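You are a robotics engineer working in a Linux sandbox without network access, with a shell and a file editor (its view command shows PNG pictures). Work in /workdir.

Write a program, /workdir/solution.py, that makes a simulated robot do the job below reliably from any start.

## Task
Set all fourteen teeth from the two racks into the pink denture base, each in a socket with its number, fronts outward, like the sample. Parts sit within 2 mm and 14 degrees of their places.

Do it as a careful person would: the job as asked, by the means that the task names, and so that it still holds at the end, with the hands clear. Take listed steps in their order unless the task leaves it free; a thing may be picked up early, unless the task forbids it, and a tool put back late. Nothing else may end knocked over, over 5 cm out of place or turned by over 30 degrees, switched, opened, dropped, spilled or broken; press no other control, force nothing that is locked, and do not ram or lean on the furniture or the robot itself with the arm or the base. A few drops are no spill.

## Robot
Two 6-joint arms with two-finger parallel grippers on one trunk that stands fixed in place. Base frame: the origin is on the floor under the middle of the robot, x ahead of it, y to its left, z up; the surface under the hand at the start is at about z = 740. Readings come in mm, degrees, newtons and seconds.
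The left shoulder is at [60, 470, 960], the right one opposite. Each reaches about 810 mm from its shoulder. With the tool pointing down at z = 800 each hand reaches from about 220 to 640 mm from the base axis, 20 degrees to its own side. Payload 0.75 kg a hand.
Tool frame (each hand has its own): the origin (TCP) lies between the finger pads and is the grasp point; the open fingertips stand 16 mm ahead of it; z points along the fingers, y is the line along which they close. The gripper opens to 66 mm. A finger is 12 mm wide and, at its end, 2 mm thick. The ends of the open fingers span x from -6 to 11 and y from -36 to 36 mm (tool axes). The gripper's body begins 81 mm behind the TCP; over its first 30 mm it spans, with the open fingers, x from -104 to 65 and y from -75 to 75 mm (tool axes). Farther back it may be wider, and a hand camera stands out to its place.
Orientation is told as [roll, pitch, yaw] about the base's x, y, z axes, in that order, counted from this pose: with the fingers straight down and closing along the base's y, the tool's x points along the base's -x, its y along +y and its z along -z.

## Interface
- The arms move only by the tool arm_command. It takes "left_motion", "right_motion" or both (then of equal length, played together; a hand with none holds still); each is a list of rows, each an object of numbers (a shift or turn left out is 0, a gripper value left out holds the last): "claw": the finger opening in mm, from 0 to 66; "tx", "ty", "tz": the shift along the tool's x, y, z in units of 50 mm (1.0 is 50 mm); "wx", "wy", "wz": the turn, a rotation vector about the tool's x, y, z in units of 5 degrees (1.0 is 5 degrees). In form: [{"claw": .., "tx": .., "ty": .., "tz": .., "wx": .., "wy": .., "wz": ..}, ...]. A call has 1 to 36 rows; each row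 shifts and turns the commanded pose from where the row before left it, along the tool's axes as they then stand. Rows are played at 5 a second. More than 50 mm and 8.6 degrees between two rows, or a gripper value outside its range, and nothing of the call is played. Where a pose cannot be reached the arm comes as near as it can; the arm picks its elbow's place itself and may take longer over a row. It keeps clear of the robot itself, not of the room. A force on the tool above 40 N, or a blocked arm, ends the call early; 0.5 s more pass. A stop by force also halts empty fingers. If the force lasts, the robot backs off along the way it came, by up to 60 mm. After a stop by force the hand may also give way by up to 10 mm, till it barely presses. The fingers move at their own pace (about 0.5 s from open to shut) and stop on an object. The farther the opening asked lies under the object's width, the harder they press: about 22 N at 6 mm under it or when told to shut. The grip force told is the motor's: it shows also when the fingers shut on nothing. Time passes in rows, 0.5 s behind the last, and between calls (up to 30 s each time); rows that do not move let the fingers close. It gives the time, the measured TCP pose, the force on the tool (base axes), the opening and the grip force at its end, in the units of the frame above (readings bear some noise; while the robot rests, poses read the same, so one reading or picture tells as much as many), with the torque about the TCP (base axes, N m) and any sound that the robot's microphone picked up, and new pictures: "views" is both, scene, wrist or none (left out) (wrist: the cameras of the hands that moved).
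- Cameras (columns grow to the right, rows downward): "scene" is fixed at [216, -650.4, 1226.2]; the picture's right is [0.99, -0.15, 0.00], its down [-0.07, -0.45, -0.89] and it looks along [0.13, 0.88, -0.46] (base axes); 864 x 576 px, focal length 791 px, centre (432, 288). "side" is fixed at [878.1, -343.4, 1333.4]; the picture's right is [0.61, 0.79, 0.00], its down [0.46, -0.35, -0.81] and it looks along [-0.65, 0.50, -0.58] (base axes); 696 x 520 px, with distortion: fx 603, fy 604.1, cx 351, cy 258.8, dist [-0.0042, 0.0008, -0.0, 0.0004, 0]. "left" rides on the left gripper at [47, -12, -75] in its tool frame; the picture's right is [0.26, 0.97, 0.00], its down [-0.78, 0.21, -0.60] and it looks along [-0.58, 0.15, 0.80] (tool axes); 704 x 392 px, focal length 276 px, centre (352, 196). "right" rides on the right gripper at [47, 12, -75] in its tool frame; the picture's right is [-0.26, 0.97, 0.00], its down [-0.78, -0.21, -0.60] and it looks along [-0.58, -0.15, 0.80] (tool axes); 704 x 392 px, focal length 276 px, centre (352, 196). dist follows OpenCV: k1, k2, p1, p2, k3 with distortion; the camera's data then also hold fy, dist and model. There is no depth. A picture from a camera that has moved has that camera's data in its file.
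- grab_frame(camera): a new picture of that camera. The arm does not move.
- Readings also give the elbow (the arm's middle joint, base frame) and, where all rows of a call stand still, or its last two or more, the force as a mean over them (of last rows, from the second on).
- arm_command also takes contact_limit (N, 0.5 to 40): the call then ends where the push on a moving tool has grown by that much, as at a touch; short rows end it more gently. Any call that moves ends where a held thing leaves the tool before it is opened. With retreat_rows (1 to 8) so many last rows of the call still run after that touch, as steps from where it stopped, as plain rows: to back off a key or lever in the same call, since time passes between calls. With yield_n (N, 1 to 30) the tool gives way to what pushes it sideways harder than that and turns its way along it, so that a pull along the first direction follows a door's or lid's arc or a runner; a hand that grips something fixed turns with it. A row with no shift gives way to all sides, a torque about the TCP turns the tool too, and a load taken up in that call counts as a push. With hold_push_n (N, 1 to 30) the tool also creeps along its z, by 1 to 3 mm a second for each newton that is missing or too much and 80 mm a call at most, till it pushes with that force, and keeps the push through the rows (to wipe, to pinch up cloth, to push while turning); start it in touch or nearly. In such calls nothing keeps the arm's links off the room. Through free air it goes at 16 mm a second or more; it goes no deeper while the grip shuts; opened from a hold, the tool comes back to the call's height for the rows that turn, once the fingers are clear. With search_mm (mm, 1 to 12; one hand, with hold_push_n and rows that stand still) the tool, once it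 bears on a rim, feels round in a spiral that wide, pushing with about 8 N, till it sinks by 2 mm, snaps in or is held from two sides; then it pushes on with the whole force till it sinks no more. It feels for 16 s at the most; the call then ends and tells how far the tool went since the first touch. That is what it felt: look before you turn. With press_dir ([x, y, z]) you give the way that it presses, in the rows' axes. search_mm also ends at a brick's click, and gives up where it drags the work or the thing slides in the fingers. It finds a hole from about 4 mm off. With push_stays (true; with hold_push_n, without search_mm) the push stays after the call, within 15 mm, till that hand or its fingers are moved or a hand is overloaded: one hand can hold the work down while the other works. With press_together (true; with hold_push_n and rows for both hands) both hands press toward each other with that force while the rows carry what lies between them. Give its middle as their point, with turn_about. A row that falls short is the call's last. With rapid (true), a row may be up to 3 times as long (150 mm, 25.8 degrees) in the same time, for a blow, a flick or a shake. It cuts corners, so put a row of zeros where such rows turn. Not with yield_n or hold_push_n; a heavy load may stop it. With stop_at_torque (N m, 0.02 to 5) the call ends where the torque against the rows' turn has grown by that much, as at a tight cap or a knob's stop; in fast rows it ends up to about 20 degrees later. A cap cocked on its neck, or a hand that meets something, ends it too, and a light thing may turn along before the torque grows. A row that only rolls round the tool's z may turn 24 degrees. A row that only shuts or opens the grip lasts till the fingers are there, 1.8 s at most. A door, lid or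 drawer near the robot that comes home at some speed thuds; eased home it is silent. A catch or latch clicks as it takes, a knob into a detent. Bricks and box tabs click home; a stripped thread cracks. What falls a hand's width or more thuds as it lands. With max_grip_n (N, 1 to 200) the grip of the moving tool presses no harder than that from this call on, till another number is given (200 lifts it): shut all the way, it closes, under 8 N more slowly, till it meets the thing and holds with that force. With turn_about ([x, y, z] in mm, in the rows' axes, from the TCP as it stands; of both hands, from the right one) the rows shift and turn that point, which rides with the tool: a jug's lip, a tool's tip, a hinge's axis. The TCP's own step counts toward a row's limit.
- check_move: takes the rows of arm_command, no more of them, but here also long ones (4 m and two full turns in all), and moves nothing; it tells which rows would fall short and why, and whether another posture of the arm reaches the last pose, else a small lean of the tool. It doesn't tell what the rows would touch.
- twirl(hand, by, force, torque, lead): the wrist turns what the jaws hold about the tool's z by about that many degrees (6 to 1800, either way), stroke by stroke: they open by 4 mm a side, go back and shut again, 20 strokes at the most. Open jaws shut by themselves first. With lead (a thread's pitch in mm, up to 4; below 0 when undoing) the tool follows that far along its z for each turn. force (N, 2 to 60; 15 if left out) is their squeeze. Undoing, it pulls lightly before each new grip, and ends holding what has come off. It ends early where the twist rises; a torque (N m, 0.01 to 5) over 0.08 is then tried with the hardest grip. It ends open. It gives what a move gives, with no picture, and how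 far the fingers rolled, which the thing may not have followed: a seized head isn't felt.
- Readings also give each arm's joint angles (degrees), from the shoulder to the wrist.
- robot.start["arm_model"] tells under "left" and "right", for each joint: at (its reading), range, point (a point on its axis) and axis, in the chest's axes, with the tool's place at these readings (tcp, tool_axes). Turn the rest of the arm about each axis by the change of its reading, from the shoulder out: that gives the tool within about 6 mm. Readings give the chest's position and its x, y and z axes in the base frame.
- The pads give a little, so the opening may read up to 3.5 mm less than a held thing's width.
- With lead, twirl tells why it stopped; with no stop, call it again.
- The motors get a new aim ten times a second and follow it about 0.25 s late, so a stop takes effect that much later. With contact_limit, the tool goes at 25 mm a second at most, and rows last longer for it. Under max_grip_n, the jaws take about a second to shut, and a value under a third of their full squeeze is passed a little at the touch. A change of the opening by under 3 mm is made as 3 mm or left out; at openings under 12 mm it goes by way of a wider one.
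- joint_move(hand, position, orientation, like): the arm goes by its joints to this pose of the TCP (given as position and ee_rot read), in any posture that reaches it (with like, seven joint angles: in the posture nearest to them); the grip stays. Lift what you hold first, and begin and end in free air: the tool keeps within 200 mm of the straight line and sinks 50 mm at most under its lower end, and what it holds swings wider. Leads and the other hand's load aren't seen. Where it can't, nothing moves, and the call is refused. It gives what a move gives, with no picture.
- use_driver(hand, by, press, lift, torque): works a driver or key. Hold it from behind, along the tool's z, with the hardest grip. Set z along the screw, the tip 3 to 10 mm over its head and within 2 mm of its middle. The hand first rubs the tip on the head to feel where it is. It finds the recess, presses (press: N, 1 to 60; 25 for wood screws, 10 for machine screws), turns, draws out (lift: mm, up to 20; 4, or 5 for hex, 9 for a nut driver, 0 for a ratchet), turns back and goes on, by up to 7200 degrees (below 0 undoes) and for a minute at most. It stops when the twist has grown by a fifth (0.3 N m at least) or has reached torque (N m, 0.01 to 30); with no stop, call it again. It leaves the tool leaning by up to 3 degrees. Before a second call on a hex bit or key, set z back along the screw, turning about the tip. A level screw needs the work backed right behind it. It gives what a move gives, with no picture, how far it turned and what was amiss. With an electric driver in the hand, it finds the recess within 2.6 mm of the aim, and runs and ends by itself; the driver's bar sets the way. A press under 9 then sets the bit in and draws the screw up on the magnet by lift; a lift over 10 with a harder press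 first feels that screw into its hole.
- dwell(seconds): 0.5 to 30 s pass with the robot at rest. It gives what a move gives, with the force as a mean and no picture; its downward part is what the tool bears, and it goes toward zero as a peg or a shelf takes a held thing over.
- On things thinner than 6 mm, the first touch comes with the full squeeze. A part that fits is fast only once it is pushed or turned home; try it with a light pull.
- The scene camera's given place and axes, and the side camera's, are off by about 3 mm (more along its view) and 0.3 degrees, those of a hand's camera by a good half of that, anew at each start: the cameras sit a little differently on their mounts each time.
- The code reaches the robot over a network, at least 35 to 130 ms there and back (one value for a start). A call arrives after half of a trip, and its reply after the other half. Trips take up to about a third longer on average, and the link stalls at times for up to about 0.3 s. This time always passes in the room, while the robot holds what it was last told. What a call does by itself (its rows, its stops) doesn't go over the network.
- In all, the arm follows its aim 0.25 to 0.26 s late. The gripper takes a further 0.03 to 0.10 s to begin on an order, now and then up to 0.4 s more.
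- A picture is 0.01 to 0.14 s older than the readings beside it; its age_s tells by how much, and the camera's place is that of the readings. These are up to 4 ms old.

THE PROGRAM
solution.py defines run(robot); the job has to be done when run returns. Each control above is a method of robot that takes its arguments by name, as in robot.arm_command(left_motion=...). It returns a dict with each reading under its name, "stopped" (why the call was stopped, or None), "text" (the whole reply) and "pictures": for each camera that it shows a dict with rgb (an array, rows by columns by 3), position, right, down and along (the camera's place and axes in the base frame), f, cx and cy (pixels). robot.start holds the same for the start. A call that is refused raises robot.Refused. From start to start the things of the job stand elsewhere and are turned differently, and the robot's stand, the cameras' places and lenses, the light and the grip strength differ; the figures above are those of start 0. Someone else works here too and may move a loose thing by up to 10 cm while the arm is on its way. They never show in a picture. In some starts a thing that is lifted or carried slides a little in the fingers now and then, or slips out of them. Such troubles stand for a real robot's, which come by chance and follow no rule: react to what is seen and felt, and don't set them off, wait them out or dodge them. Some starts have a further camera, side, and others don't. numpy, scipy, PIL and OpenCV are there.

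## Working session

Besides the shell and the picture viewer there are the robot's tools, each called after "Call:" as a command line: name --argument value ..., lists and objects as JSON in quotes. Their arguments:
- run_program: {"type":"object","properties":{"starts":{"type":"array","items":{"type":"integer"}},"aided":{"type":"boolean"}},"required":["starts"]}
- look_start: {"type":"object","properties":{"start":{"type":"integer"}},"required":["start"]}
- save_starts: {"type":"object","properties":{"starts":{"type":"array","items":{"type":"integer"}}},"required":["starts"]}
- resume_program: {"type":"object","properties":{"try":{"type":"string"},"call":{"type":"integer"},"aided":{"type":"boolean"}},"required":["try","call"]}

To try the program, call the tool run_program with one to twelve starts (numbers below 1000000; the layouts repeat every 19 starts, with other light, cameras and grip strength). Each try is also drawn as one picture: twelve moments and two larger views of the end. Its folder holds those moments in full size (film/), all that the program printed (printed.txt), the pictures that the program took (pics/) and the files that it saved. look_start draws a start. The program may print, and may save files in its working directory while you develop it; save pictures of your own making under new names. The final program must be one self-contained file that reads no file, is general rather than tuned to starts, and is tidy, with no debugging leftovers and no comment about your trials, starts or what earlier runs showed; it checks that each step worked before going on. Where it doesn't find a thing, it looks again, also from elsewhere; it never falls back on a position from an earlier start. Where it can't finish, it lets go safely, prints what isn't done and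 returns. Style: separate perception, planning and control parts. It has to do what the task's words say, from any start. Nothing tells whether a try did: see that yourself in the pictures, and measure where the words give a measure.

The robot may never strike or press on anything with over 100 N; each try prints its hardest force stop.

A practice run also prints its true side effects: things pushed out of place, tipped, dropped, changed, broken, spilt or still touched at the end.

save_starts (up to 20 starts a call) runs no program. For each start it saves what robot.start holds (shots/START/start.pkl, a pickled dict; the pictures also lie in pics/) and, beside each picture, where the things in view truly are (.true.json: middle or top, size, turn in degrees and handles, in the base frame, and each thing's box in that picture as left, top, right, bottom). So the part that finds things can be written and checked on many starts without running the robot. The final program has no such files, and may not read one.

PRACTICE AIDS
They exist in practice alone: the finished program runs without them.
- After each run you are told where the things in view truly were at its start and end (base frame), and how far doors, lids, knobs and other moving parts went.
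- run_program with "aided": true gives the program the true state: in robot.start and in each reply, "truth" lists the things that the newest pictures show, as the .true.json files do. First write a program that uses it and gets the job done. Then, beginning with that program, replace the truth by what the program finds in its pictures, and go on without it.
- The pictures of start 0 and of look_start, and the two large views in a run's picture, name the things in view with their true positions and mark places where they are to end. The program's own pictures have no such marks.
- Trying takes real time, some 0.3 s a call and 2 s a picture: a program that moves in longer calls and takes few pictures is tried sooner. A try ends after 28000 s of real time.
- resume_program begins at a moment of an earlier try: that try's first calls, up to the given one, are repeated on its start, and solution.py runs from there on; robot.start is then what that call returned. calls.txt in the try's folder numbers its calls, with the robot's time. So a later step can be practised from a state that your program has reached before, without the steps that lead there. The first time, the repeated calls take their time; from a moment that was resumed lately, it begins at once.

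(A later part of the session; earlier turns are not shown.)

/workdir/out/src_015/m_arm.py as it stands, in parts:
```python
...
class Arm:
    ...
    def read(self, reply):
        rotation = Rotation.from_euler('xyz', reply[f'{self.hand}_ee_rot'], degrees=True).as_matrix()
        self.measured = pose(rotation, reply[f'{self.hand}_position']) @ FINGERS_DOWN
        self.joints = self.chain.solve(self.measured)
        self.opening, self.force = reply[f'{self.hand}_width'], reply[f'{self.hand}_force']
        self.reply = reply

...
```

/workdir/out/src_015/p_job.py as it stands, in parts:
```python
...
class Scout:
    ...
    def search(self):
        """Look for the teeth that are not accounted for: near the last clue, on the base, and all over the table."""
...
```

```bash
cd /workdir; export OMP_NUM_THREADS=1; cat > dev/m10.py <<'E'
import re,glob,sys,collections,numpy as np
rows=[]
for run in sorted(glob.glob('/workdir/runs/01[4-9]*'))+sorted(glob.glob('/workdir/runs/02*')):
    if len(sys.argv)>1 and sys.argv[1] not in run: continue
    sk=[];T=open(run+'/out.txt').read().split('\n')
    for i,l in enumerate(T):
        if '-----' in l: lean=int(re.search(r'lean (-?\d+)',l)[1]);kind=l.split()[3]
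        if '  sink' in l: sk.append([float(x.strip('F')) for x in l.split()[3:]])
        elif ' sunk ' in l:
            a,b=[np.array(x.split(),float) for x in re.findall(r'\[(.*?)\]',l)[:2]];room=float(l.split('room')[1].split()[0]);lv=a[2]-sk[0][0]
            rows.append((run[-11:],l.split()[0],kind[:5],lean,room,'letting' in T[i+1],[(round(s[0]+lv,1),s[2]) for s in sk[1:]],(b-a)[:2].round(1)));sk=[]
        else: sk=[]
ok=[r for r in rows if r[5]];print(len(rows),len(ok),'one step',sum(len(r[6])==1 for r in ok))
print('F at end of one-step',np.percentile([r[6][0][1] for r in ok if len(r[6])==1],[5,25,50,75,95]))
for r in rows:
    if r[5] and (r[6][0][0]>-4.1): print(*[str(x).replace('np.float64','') for x in r])
E
python3 dev/m10.py
```

```text
210 157 one step 20
F at end of one-step [1.285 2.075 2.5   3.375 4.445]
014_start10 #184 premo 15 8.6 True [((-3.1), 3.1), ((-5.7), 2.6)] [-0.4 -1.4]
014_start10 #208 premo 15 9.3 True [((-2.5), 4.3), ((-4.5), 3.2), ((-5.2), 5.8)] [-0.8  1.5]
014_start10 #236 molar 15 8.5 True [((-2.9), 4.0), ((-4.9), 2.7), ((-5.5), 3.7)] [-1.  -1.2]
014_start10 #288 canin 8 3.6 True [((-1.9), 3.0), ((-3.3), 3.6), ((-3.7), 4.2)] [-1.3  1. ]
014_start10 #323 premo 8 5.8 True [((-3.5), 3.4), ((-4.4), 3.7), ((-4.9), 3.5), ((-6.1), 4.6)] [-1.   1.4]
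014_start10 #358 centr 8 10.5 True [((-3.0), 2.3), ((-4.5), 4.5), ((-5.1), 4.8), ((-5.8), 4.9)] [-0.8  1. ]
014_start10 #393 later 8 4.6 True [((-3.4), 3.0), ((-3.8), 3.5), ((-5.4), 1.4)] [-1.2 -1.8]
014_start10 #425 canin 8 7.1 True [((-2.4), 3.2), ((-4.2), 4.1), ((-4.6), 2.7), ((-5.2), 4.1), ((-5.6), 6.3)] [-0.2 -1.1]
014_start10 #484 centr 8 3.5 True [((-2.8), 3.3), ((-3.1), 3.3), ((-3.6), 4.1)] [-0.7  1.2]
014_start11 #291 canin 15 7.2 True [((-3.7), 4.2), ((-4.5), 3.6), ((-5.5), 3.3)] [-0.9  0.8]
014_start11 #357 molar 39 6.1 True [((-1.3), 6.2), ((-4.3), 4.6), ((-4.9), 6.7)] [0.1 2.2]
014_start11 #411 premo 22 4.6 True [((-1.7), 3.8), ((-3.4), 4.8), ((-4.0), 7.2)] [-0.6  1. ]
014_start11 #480 molar 22 4.5 True [((-1.8), 3.6), ((-2.2), 3.5), ((-3.6), 5.0), ((-4.1), 4.4)] [-0.3 -0.1]
014_start11 #525 premo 22 4.8 True [((-2.2), 2.2), ((-2.6), 3.3), ((-4.5), 4.8), ((-4.9), 5.9)] [-1.2  1.5]
014_start11 #594 molar 15 5.8 True [((-3.6), 3.7), ((-5.2), 3.7), ((-5.4), 4.5)] [-2.1  0.8]
014_start11 #797 centr 22 3.8 True [((-1.7), 3.7), ((-4.5), 3.3)] [-1.3  0.2]
014_start11 #986 premo 22 5.1 True [((-3.5), 2.6), ((-6.0), 2.6)] [-0.9  0.6]
014_start11 #1182 premo 15 3.6 True [((0.8), 4.9), ((-2.4), 4.2), ((-2.6), 7.7)] [-0.5  0.3]
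014_start17 #129 premo 39 6.9 True [((-3.8), 4.9), ((-4.7), 6.0), ((-5.0), 4.8), ((-5.1), 5.2), ((-5.4), 6.9)] [-1.1  1.1]
014_start17 #179 premo 22 4.6 True [((-1.4), 3.1), ((-4.7), 2.1)] [-0.4  0.4]
014_start17 #217 molar 34 7.9 True [((-2.1), 3.9), ((-4.6), 3.0), ((-5.6), 4.5)] [-0.9  0.2]
014_start17 #271 centr 34 9.1 True [((-3.8), 4.3), ((-5.8), 5.3)] [-0.3  0. ]
014_start17 #349 later 28 3.3 True [((-1.7), 3.8), ((-4.6), 3.3)] [-1.1  0.7]
014_start17 #462 molar 34 8.2 True [((-1.2), 3.8), ((-3.6), 1.9), ((-5.7), -0.2)] [-1.4  0.7]
014_start17 #513 premo 28 5.4 True [((-2.8), 2.5), ((-4.2), 2.1), ((-4.6), 4.9), ((-4.8), 3.9), ((-4.8), 5.4)] [-1.8  0.3]
014_start17 #541 premo 22 6.9 True [((-1.2), 3.4), ((-3.9), 2.4), ((-4.4), 4.4), ((-5.3), 4.8)] [-0.7  0.7]
014_start17 #567 molar 22 8.4 True [((-2.1), 4.6), ((-4.1), 4.2), ((-4.5), 4.0), ((-5.6), 4.4)] [-0.2  1.1]
014_start17 #602 molar 22 6.0 True [((-3.4), 4.0), ((-4.9), 4.0), ((-5.6), 3.0)] [-1.4  0.8]
014_start17 #635 later 15 10.2 True [((-2.0), 3.6), ((-4.4), 2.3), ((-4.8), 2.9), ((-5.5), 4.0)] [-1.5  1.2]
014_start17 #708 canin 8 5.1 True [((-3.0), 3.1), ((-7.4), 1.7)] [-0.8  0.5]
014_start17 #746 centr 15 6.0 True [((-1.5), 5.9), ((-3.4), 4.6), ((-3.9), 6.3)] [0.4 0.2]
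/014_start3 #220 premo 39 8.3 True [((-4.0), 5.4), ((-4.9), 5.1), ((-5.6), 5.2)] [-1.9  1.1]
/014_start5 #107 later 39 6.0 True [((-3.3), 3.9), ((-4.5), 4.6), ((-4.8), 5.2), ((-4.9), 7.2)] [-1.3  0.9]
/014_start5 #243 later 15 6.2 True [((-2.3), 3.2), ((-5.1), 3.2), ((-5.5), 3.9)] [-1.   1.3]
/014_start5 #291 canin 15 6.8 True [((-3.8), 3.7), ((-4.4), 3.5), ((-4.8), 3.9), ((-5.5), 6.2)] [-0.8  0.8]
/014_start5 #332 premo 28 7.5 True [((-3.2), 3.0), ((-5.8), 3.6)] [-0.1  1.3]
/014_start5 #436 premo 8 4.1 True [((-2.7), 1.3), ((-3.8), 3.2), ((-4.5), 2.5)] [-1.3 -0.8]
/014_start5 #470 premo 15 4.2 True [((-2.8), 4.0), ((-3.8), 4.1), ((-4.2), 5.0)] [-1.   1.8]
/014_start9 #270 canin 28 6.1 True [((-2.5), 2.8), ((-4.9), 3.2), ((-4.9), 3.8), ((-5.1), 9.4)] [-0.7 -0.5]
/014_start9 #339 centr 34 9.7 True [((-3.2), 2.3), ((-5.4), 3.4)] [-0.7  0.9]
/014_start9 #501 canin 22 7.8 True [((-2.9), 3.7), ((-5.0), 5.3), ((-5.1), 4.2), ((-5.2), 7.7)] [-1.2  0.4]
/014_start9 #621 premo 22 6.1 True [((-0.8), 4.0), ((-5.9), 2.5)] [-1.6  1.3]
/014_start9 #689 premo 40 3.7 True [((-1.0), 2.5), ((-4.5), 3.6)] [-0.5  0.9]
/014_start9 #803 premo 22 7.4 True [((-3.0), 3.0), ((-4.9), 2.7), ((-6.4), 2.0)] [-0.9  0.7]
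015_start10 #295 canin 8 6.0 True [((-1.8), 3.9), ((-4.4), 4.5), ((-5.2), 4.6), ((-6.3), 7.2)] [-0.1 -0.8]
015_start10 #350 premo 15 9.5 True [((-2.9), 3.4), ((-4.0), 4.4), ((-5.7), 4.6)] [-0.6 -1.1]
015_start10 #413 molar 15 8.7 True [((-3.1), 2.8), ((-5.6), 2.2)] [ 0.  -1.2]
015_start10 #497 centr 8 4.0 True [((-1.6), 3.4), ((-4.0), 3.4)] [-0.8  1.1]
015_start10 #534 later 8 4.8 True [((-3.6), 3.1), ((-3.9), 3.6), ((-4.5), 4.2), ((-6.0), 4.1)] [-0.9  1.2]
015_start10 #559 canin 8 5.9 True [((-3.1), 4.8), ((-5.7), 3.8)] [-0.7  1.2]
015_start10 #610 premo 8 5.4 True [((-2.7), 3.7), ((-4.3), 3.0), ((-4.8), 5.7)] [-0.5  0.7]
015_start10 #636 molar 8 4.0 True [((-2.8), 3.1), ((-4.1), 2.3)] [-0.7  0.9]
015_start12 #124 later 28 9.2 True [((-3.8), 3.1), ((-5.1), 3.4), ((-6.3), 4.1)] [-0.6  1. ]
015_start12 #256 canin 34 5.8 True [((-3.0), 3.7), ((-4.3), 5.1), ((-4.4), 6.4)] [-1.2 -0.7]
015_start12 #288 premo 15 9.7 True [((-4.0), 2.9), ((-5.2), 3.3), ((-6.9), 5.1)] [-0.7  1. ]
015_start12 #351 molar 34 8.4 True [((-2.3), 4.0), ((-4.1), 4.0), ((-4.8), 4.4), ((-6.1), 4.8)] [-0.6  0.9]
015_start12 #377 molar 28 6.6 True [((-3.2), 3.1), ((-5.8), 4.1)] [-1.  -1.1]
015_start12 #505 molar 28 3.6 True [((-1.4), 3.8), ((-3.2), 3.7), ((-3.5), 3.6)] [-1.  -0.9]
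015_start12 #529 centr 28 5.9 True [((-2.9), 3.1), ((-3.4), 4.0), ((-4.2), 9.2)] [-0.7  0.5]
015_start12 #573 later 34 3.6 True [((-4.0), 3.3)] [-1.4 -1.3]
015_start13 #151 molar 34 8.0 True [((-2.3), 3.3), ((-3.2), 4.4), ((-5.4), 4.2)] [-0.1 -0.9]
015_start13 #192 premo 28 5.5 True [((-2.8), 4.3), ((-4.7), 4.5), ((-5.0), 4.3), ((-5.2), 6.0)] [0.1 1. ]
015_start13 #321 premo 8 9.6 True [((-4.0), 3.5), ((-5.0), 3.5), ((-5.5), 3.7)] [-1.8  1.4]
015_start13 #376 centr 8 11.0 True [((-3.8), 3.1), ((-5.1), 3.6), ((-5.8), 4.0)] [-1.8  1.8]
015_start13 #407 later 8 4.7 True [((-2.8), 3.9), ((-4.4), 4.2)] [-0.9  1.5]
015_start13 #437 canin 8 5.3 True [((-3.3), 2.3), ((-4.6), 2.2), ((-5.1), 3.2), ((-5.8), 4.6)] [-1.6  1.5]
015_start13 #469 premo 8 4.3 True [((-3.4), 3.9), ((-4.5), 2.3)] [-1.4  0.9]
015_start13 #498 molar 8 10.1 True [((-2.0), 4.8), ((-5.0), 3.3), ((-5.8), 5.2)] [-1.4  1.4]
015_start13 #516 later 8 11.8 True [((-4.0), 3.3), ((-4.5), 3.7), ((-5.5), 4.0)] [-0.6  0.8]
015_start13 #689 premo 8 4.8 True [((-1.9), 4.2), ((-3.7), 5.0), ((-5.3), 3.9)] [-1.1  1.3]
/015_start3 #219 premo 44 7.4 True [((-2.5), 8.5), ((-3.7), 9.5)] [0.4 3.2]
/015_start3 #248 premo 8 10.8 True [((-3.7), 4.2), ((-5.4), 3.6)] [-2.4  0.9]
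/015_start3 #321 later 8 3.6 True [((-2.6), 3.1), ((-3.5), 5.0)] [-2.1  0.8]
/015_start3 #399 molar 22 8.2 True [((-4.0), 3.7), ((-5.3), 4.3)] [-2.4  1. ]
/015_start3 #424 premo 22 4.7 True [((-2.9), 3.2), ((-4.7), 3.0)] [-1.1  0.1]
/015_start3 #503 molar 8 10.6 True [((-3.2), 2.3), ((-4.8), 4.0), ((-6.5), 2.0)] [-1.9  0.5]
/015_start3 #653 centr 8 3.5 True [((-3.9), 2.5)] [-2.2  1. ]
/015_start8 #151 centr 39 8.9 True [((-2.1), 4.3), ((-3.3), 4.0), ((-4.3), 4.0), ((-5.3), 6.2)] [-0.4 -1. ]
/015_start8 #189 later 28 4.3 True [((-2.2), 3.1), ((-4.1), 3.1)] [-0.8  1. ]
/015_start8 #219 molar 34 8.6 True [((-3.0), 2.1), ((-5.0), 3.7), ((-5.6), 3.3)] [0.3 1.5]
/015_start8 #279 molar 28 5.8 True [((-3.0), 3.6), ((-5.8), 2.7)] [-1.6  0.8]
/015_start8 #303 premo 22 5.5 True [((-3.7), 2.6), ((-5.0), 2.9), ((-5.2), 5.0), ((-5.4), 5.5)] [-0.9  1.1]
/015_start8 #327 molar 15 9.6 True [((-3.6), 2.2), ((-5.4), 3.0)] [-0.4  1.5]
/015_start8 #382 canin 22 4.9 True [((-2.9), 4.5), ((-3.9), 4.1), ((-5.1), 3.6)] [-1.2 -1.6]
/015_start8 #416 centr 15 5.8 True [((-4.0), 2.3), ((-5.1), 4.1), ((-5.6), 4.1)] [-1.2  1.1]
/015_start8 #450 premo 22 6.7 True [((-1.8), 4.4), ((-4.7), 2.7), ((-5.0), 3.8), ((-5.6), 4.7)] [ 0.  -1.2]
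/015_start8 #477 premo 22 4.5 True [((-1.3), 4.4), ((-4.1), 4.3), ((-4.3), 5.2)] [-0.9 -0.6]
/015_start9 #204 later 15 10.6 True [((-4.0), 2.4), ((-5.8), 4.3)] [-1.2  1.2]
/015_start9 #355 molar 28 6.5 True [((-3.6), 2.4), ((-5.7), 3.5)] [-0.8  1.6]
/015_start9 #381 centr 34 8.9 True [((-3.6), 4.0), ((-5.9), 3.6)] [-1.5  1. ]
/015_start9 #436 later 15 3.1 True [((-3.4), 1.5)] [-1.1  1.2]
/015_start9 #489 canin 22 6.0 True [((-2.5), 3.2), ((-5.6), 3.6)] [-2.3  1.1]
/015_start9 #514 premo -18 4.5 True [((-1.4), 2.8), ((-3.8), 3.0), ((-4.3), 1.4)] [-1.1  0.8]
/015_start9 #589 premo 22 5.0 True [((-3.1), 4.0), ((-6.1), 1.0)] [-1.2  1.1]
```

```bash
cd /workdir; grep -H "STRAY" runs/01[345]*/out.txt | cut -c6-190; echo; grep -H "examined" runs/01[45]*/out.txt | awk '{for(i=1;i<=NF;i++) if($i=="u") u=$(i+1); if(u>0.27 && u<0.47) print}' | cut -c6-200
```

```text
014_start11/out.txt:#931 t1634 STRAY premolar [501.6 53.7 810.4] yaw 144 tilt 101 u 0.26 lead 1.05 | TRUE premola d[-0.6 -2.7 -5.4] yaw 139 tilt 0
014_start11/out.txt:#931 t1634 STRAY lateral incisor [497.6 91.4 805.4] yaw -123 tilt 5 u 0.19 lead 1.25 | TRUE lateral d[0.4 -6.4 -0.4] yaw -137 tilt 0
014_start11/out.txt:#931 t1634 STRAY central incisor [489.3 75.9 806.8] yaw -92 tilt 2 u 0.16 lead 1.19 | TRUE central d[3.7 3.1 -0.8] yaw -116 tilt 0
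014_start11/out.txt:#996 t1792 STRAY lateral incisor [491.9 69.5 805.5] yaw -82 tilt 8 u 0.36 lead 1.12 | TRUE central d[-0.9 0.5 0.5] yaw -92 tilt 0
014_start11/out.txt:#996 t1792 STRAY central incisor [489.8 76.3 806.6] yaw -87 tilt 7 u 0.16 lead 1.42 | TRUE central d[3.2 2.7 -0.6] yaw -116 tilt 0
014_start11/out.txt:#1033 t1906 STRAY lateral incisor [490.3 65.9 808.5] yaw 124 tilt 92 u 0.32 lead 1.08 | TRUE central d[0.7 4.1 -2.5] yaw -92 tilt 0
014_start11/out.txt:#1074 t2060 STRAY lateral incisor [491.3 64.7 807.7] yaw -24 tilt 69 u 0.30 lead 1.15 | TRUE lateral d[0.7 -1.7 -2.7] yaw -72 tilt 0
014_start11/out.txt:#1123 t2248 STRAY lateral incisor [490.5 69.4 806.2] yaw -76 tilt 8 u 0.18 lead 1.78 | TRUE central d[0.5 0.6 -0.2] yaw -92 tilt 0
014_start9/out.txt:#919 t1861 STRAY lateral incisor [535.1 64.0 795.1] yaw 118 tilt 80 u 0.38 lead 1.00 | TRUE central d[-11.1 -8.0 10.9] yaw 172 tilt 0
015_start12/out.txt:#153 t440 STRAY central incisor [540.8 31.6 788.6] yaw 56 tilt 81 u 0.24 lead 1.04 | TRUE lateral d[-39.8 -38.6 16.4] yaw -20 tilt 0
015_start12/out.txt:#205 t582 STRAY central incisor [531.2 44.8 789.9] yaw -132 tilt 75 u 0.29 lead 1.01 | TRUE premola d[-8.2 -50.8 15.1] yaw 19 tilt 0
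015_start12/out.txt:#757 t1869 STRAY premolar [540.2 -22.1 790.7] yaw -131 tilt 89 u 0.81 lead 1.00 | TRUE molar d[-12.2 14.1 14.3] yaw -155 tilt 0

014_start3/out.txt:#67 t201 examined premolar [446.3 -39.9 756.1] yaw 74 tilt 10 2 u 0.30 lead 1.01 dz 7.6 | TRUE molar d[-9.3 -1.1 -8.1] yaw -15 tilt 0
014_start3/out.txt:#273 t683 examined canine [446.3 -41.3 753.0] yaw -143 tilt 0 2 u 0.39 lead 1.03 dz 7.1 | TRUE molar d[-9.3 0.3 -5.0] yaw -15 tilt 0
014_start3/out.txt:#563 t1448 examined premolar [445.8 -39.7 757.3] yaw 72 tilt 10 2 u 0.34 lead 1.07 dz 8.9 | TRUE molar d[-8.8 -1.3 -9.3] yaw -15 tilt 0
014_start3/out.txt:#697 t1812 examined lateral incisor [489.8 -61.0 747.1] yaw -2 tilt 0 2 u 0.30 lead 1.04 dz -6.0 | TRUE lateral d[0.2 -10.0 0.9] yaw -172 tilt 0
014_start3/out.txt:#817 t2139 examined lateral incisor [491.2 -116.0 751.1] yaw 154 tilt 0 2 u 0.35 lead 1.03 dz 1.6 | TRUE lateral d[-7.2 -19.0 -3.1] yaw 163 tilt 0
014_start3/out.txt:#838 t2214 examined premolar [548.6 -143.8 745.4] yaw 76 tilt 0 2 u 0.38 lead 1.10 dz -6.5 | TRUE molar d[-12.6 13.8 -1.4] yaw -179 tilt 81
014_start9/out.txt:#889 t1732 examined lateral incisor [476.8 22.8 792.5] yaw -165 tilt 80 2 u 0.33 lead 1.11 dz 47.2 | TRUE molar d[19.2 1.2 12.5] yaw 83 tilt 0
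014_start9/out.txt:#890 t1758 examined lateral incisor [476.7 16.9 791.7] yaw 12 tilt 104 3 u 0.31 lead 1.18 dz 42.7 | TRUE molar d[18.3 -2.9 13.3] yaw -91 tilt 0
015_start12/out.txt:#639 t1357 examined central incisor [617.9 -441.8 755.9] yaw 110 tilt 81 3 u 0.43 lead 1.03 dz 5.5 | TRUE premola d[-105.9 428.8 49.1] yaw 10 tilt 0
015_start12/out.txt:#640 t1371 examined central incisor [618.2 -442.5 755.3] yaw 108 tilt 81 4 u 0.42 lead 1.04 dz 5.4 | TRUE premola d[-106.2 429.5 49.7] yaw 10 tilt 0
015_start12/out.txt:#641 t1389 examined central incisor [617.6 -442.2 755.3] yaw 108 tilt 83 5 u 0.44 lead 1.06 dz 5.2 | TRUE premola d[-105.6 429.2 49.7] yaw 10 tilt 0
015_start12/out.txt:#642 t1410 examined central incisor [617.9 -442.9 754.3] yaw 109 tilt 83 6 u 0.46 lead 1.09 dz 4.4 | TRUE premola d[-105.9 429.9 50.7] yaw 10 tilt 0
015_start12/out.txt:#717 t1662 examined central incisor [643.0 -487.7 743.0] yaw 104 tilt 85 4 u 0.45 lead 1.03 dz -3.9 | TRUE premola d[-131.0 474.7 62.0] yaw 10 tilt 0
015_start12/out.txt:#722 t1679 examined central incisor [618.2 -441.7 755.6] yaw 114 tilt 80 3 u 0.40 lead 1.07 dz 5.3 | TRUE premola d[-106.2 428.7 49.4] yaw 10 tilt 0
015_start12/out.txt:#723 t1688 examined central incisor [617.8 -441.8 755.4] yaw 119 tilt 84 4 u 0.43 lead 1.09 dz 4.7 | TRUE premola d[-105.8 428.8 49.6] yaw 10 tilt 0
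015_start12/out.txt:#726 t1704 examined central incisor [618.1 -444.8 752.6] yaw 108 tilt 82 3 u 0.44 lead 1.07 dz 1.2 | TRUE premola d[-106.1 431.8 52.4] yaw 10 tilt 0
015_start12/out.txt:#727 t1718 examined central incisor [618.2 -444.5 753.5] yaw 112 tilt 83 4 u 0.44 lead 1.07 dz 1.5 | TRUE premola d[-106.2 431.5 51.5] yaw 10 tilt 0
015_start12/out.txt:#728 t1733 examined central incisor [618.8 -445.3 752.7] yaw 115 tilt 80 5 u 0.41 lead 1.05 dz 1.8 | TRUE premola d[-106.8 432.3 52.3] yaw 10 tilt 0
015_start12/out.txt:#729 t1753 examined central incisor [619.1 -445.6 752.3] yaw 114 tilt 82 6 u 0.44 lead 1.05 dz 1.6 | TRUE premola d[-107.1 432.6 52.7] yaw 10 tilt 0
015_start12/out.txt:#838 t2189 examined central incisor [561.5 241.5 750.5] yaw 107 tilt 82 3 u 0.44 lead 1.00 dz 2.4 | TRUE molar d[-57.5 -200.5 54.5] yaw 40 tilt 0
015_start12/out.txt:#839 t2204 examined premolar [558.7 241.9 750.0] yaw 113 tilt 0 4 u 0.44 lead 1.06 dz 2.3 | TRUE molar d[-54.7 -200.9 55.0] yaw 40 tilt 0
015_start12/out.txt:#842 t2229 examined central incisor [561.8 240.6 750.4] yaw 94 tilt 80 5 u 0.44 lead 1.08 dz 2.4 | TRUE molar d[-57.8 -199.6 54.6] yaw 40 tilt 0
015_start12/out.txt:#843 t2253 examined central incisor [561.8 240.3 750.2] yaw 94 tilt 80 6 u 0.43 lead 1.08 dz 2.4 | TRUE molar d[-57.8 -199.3 54.8] yaw 40 tilt 0
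```

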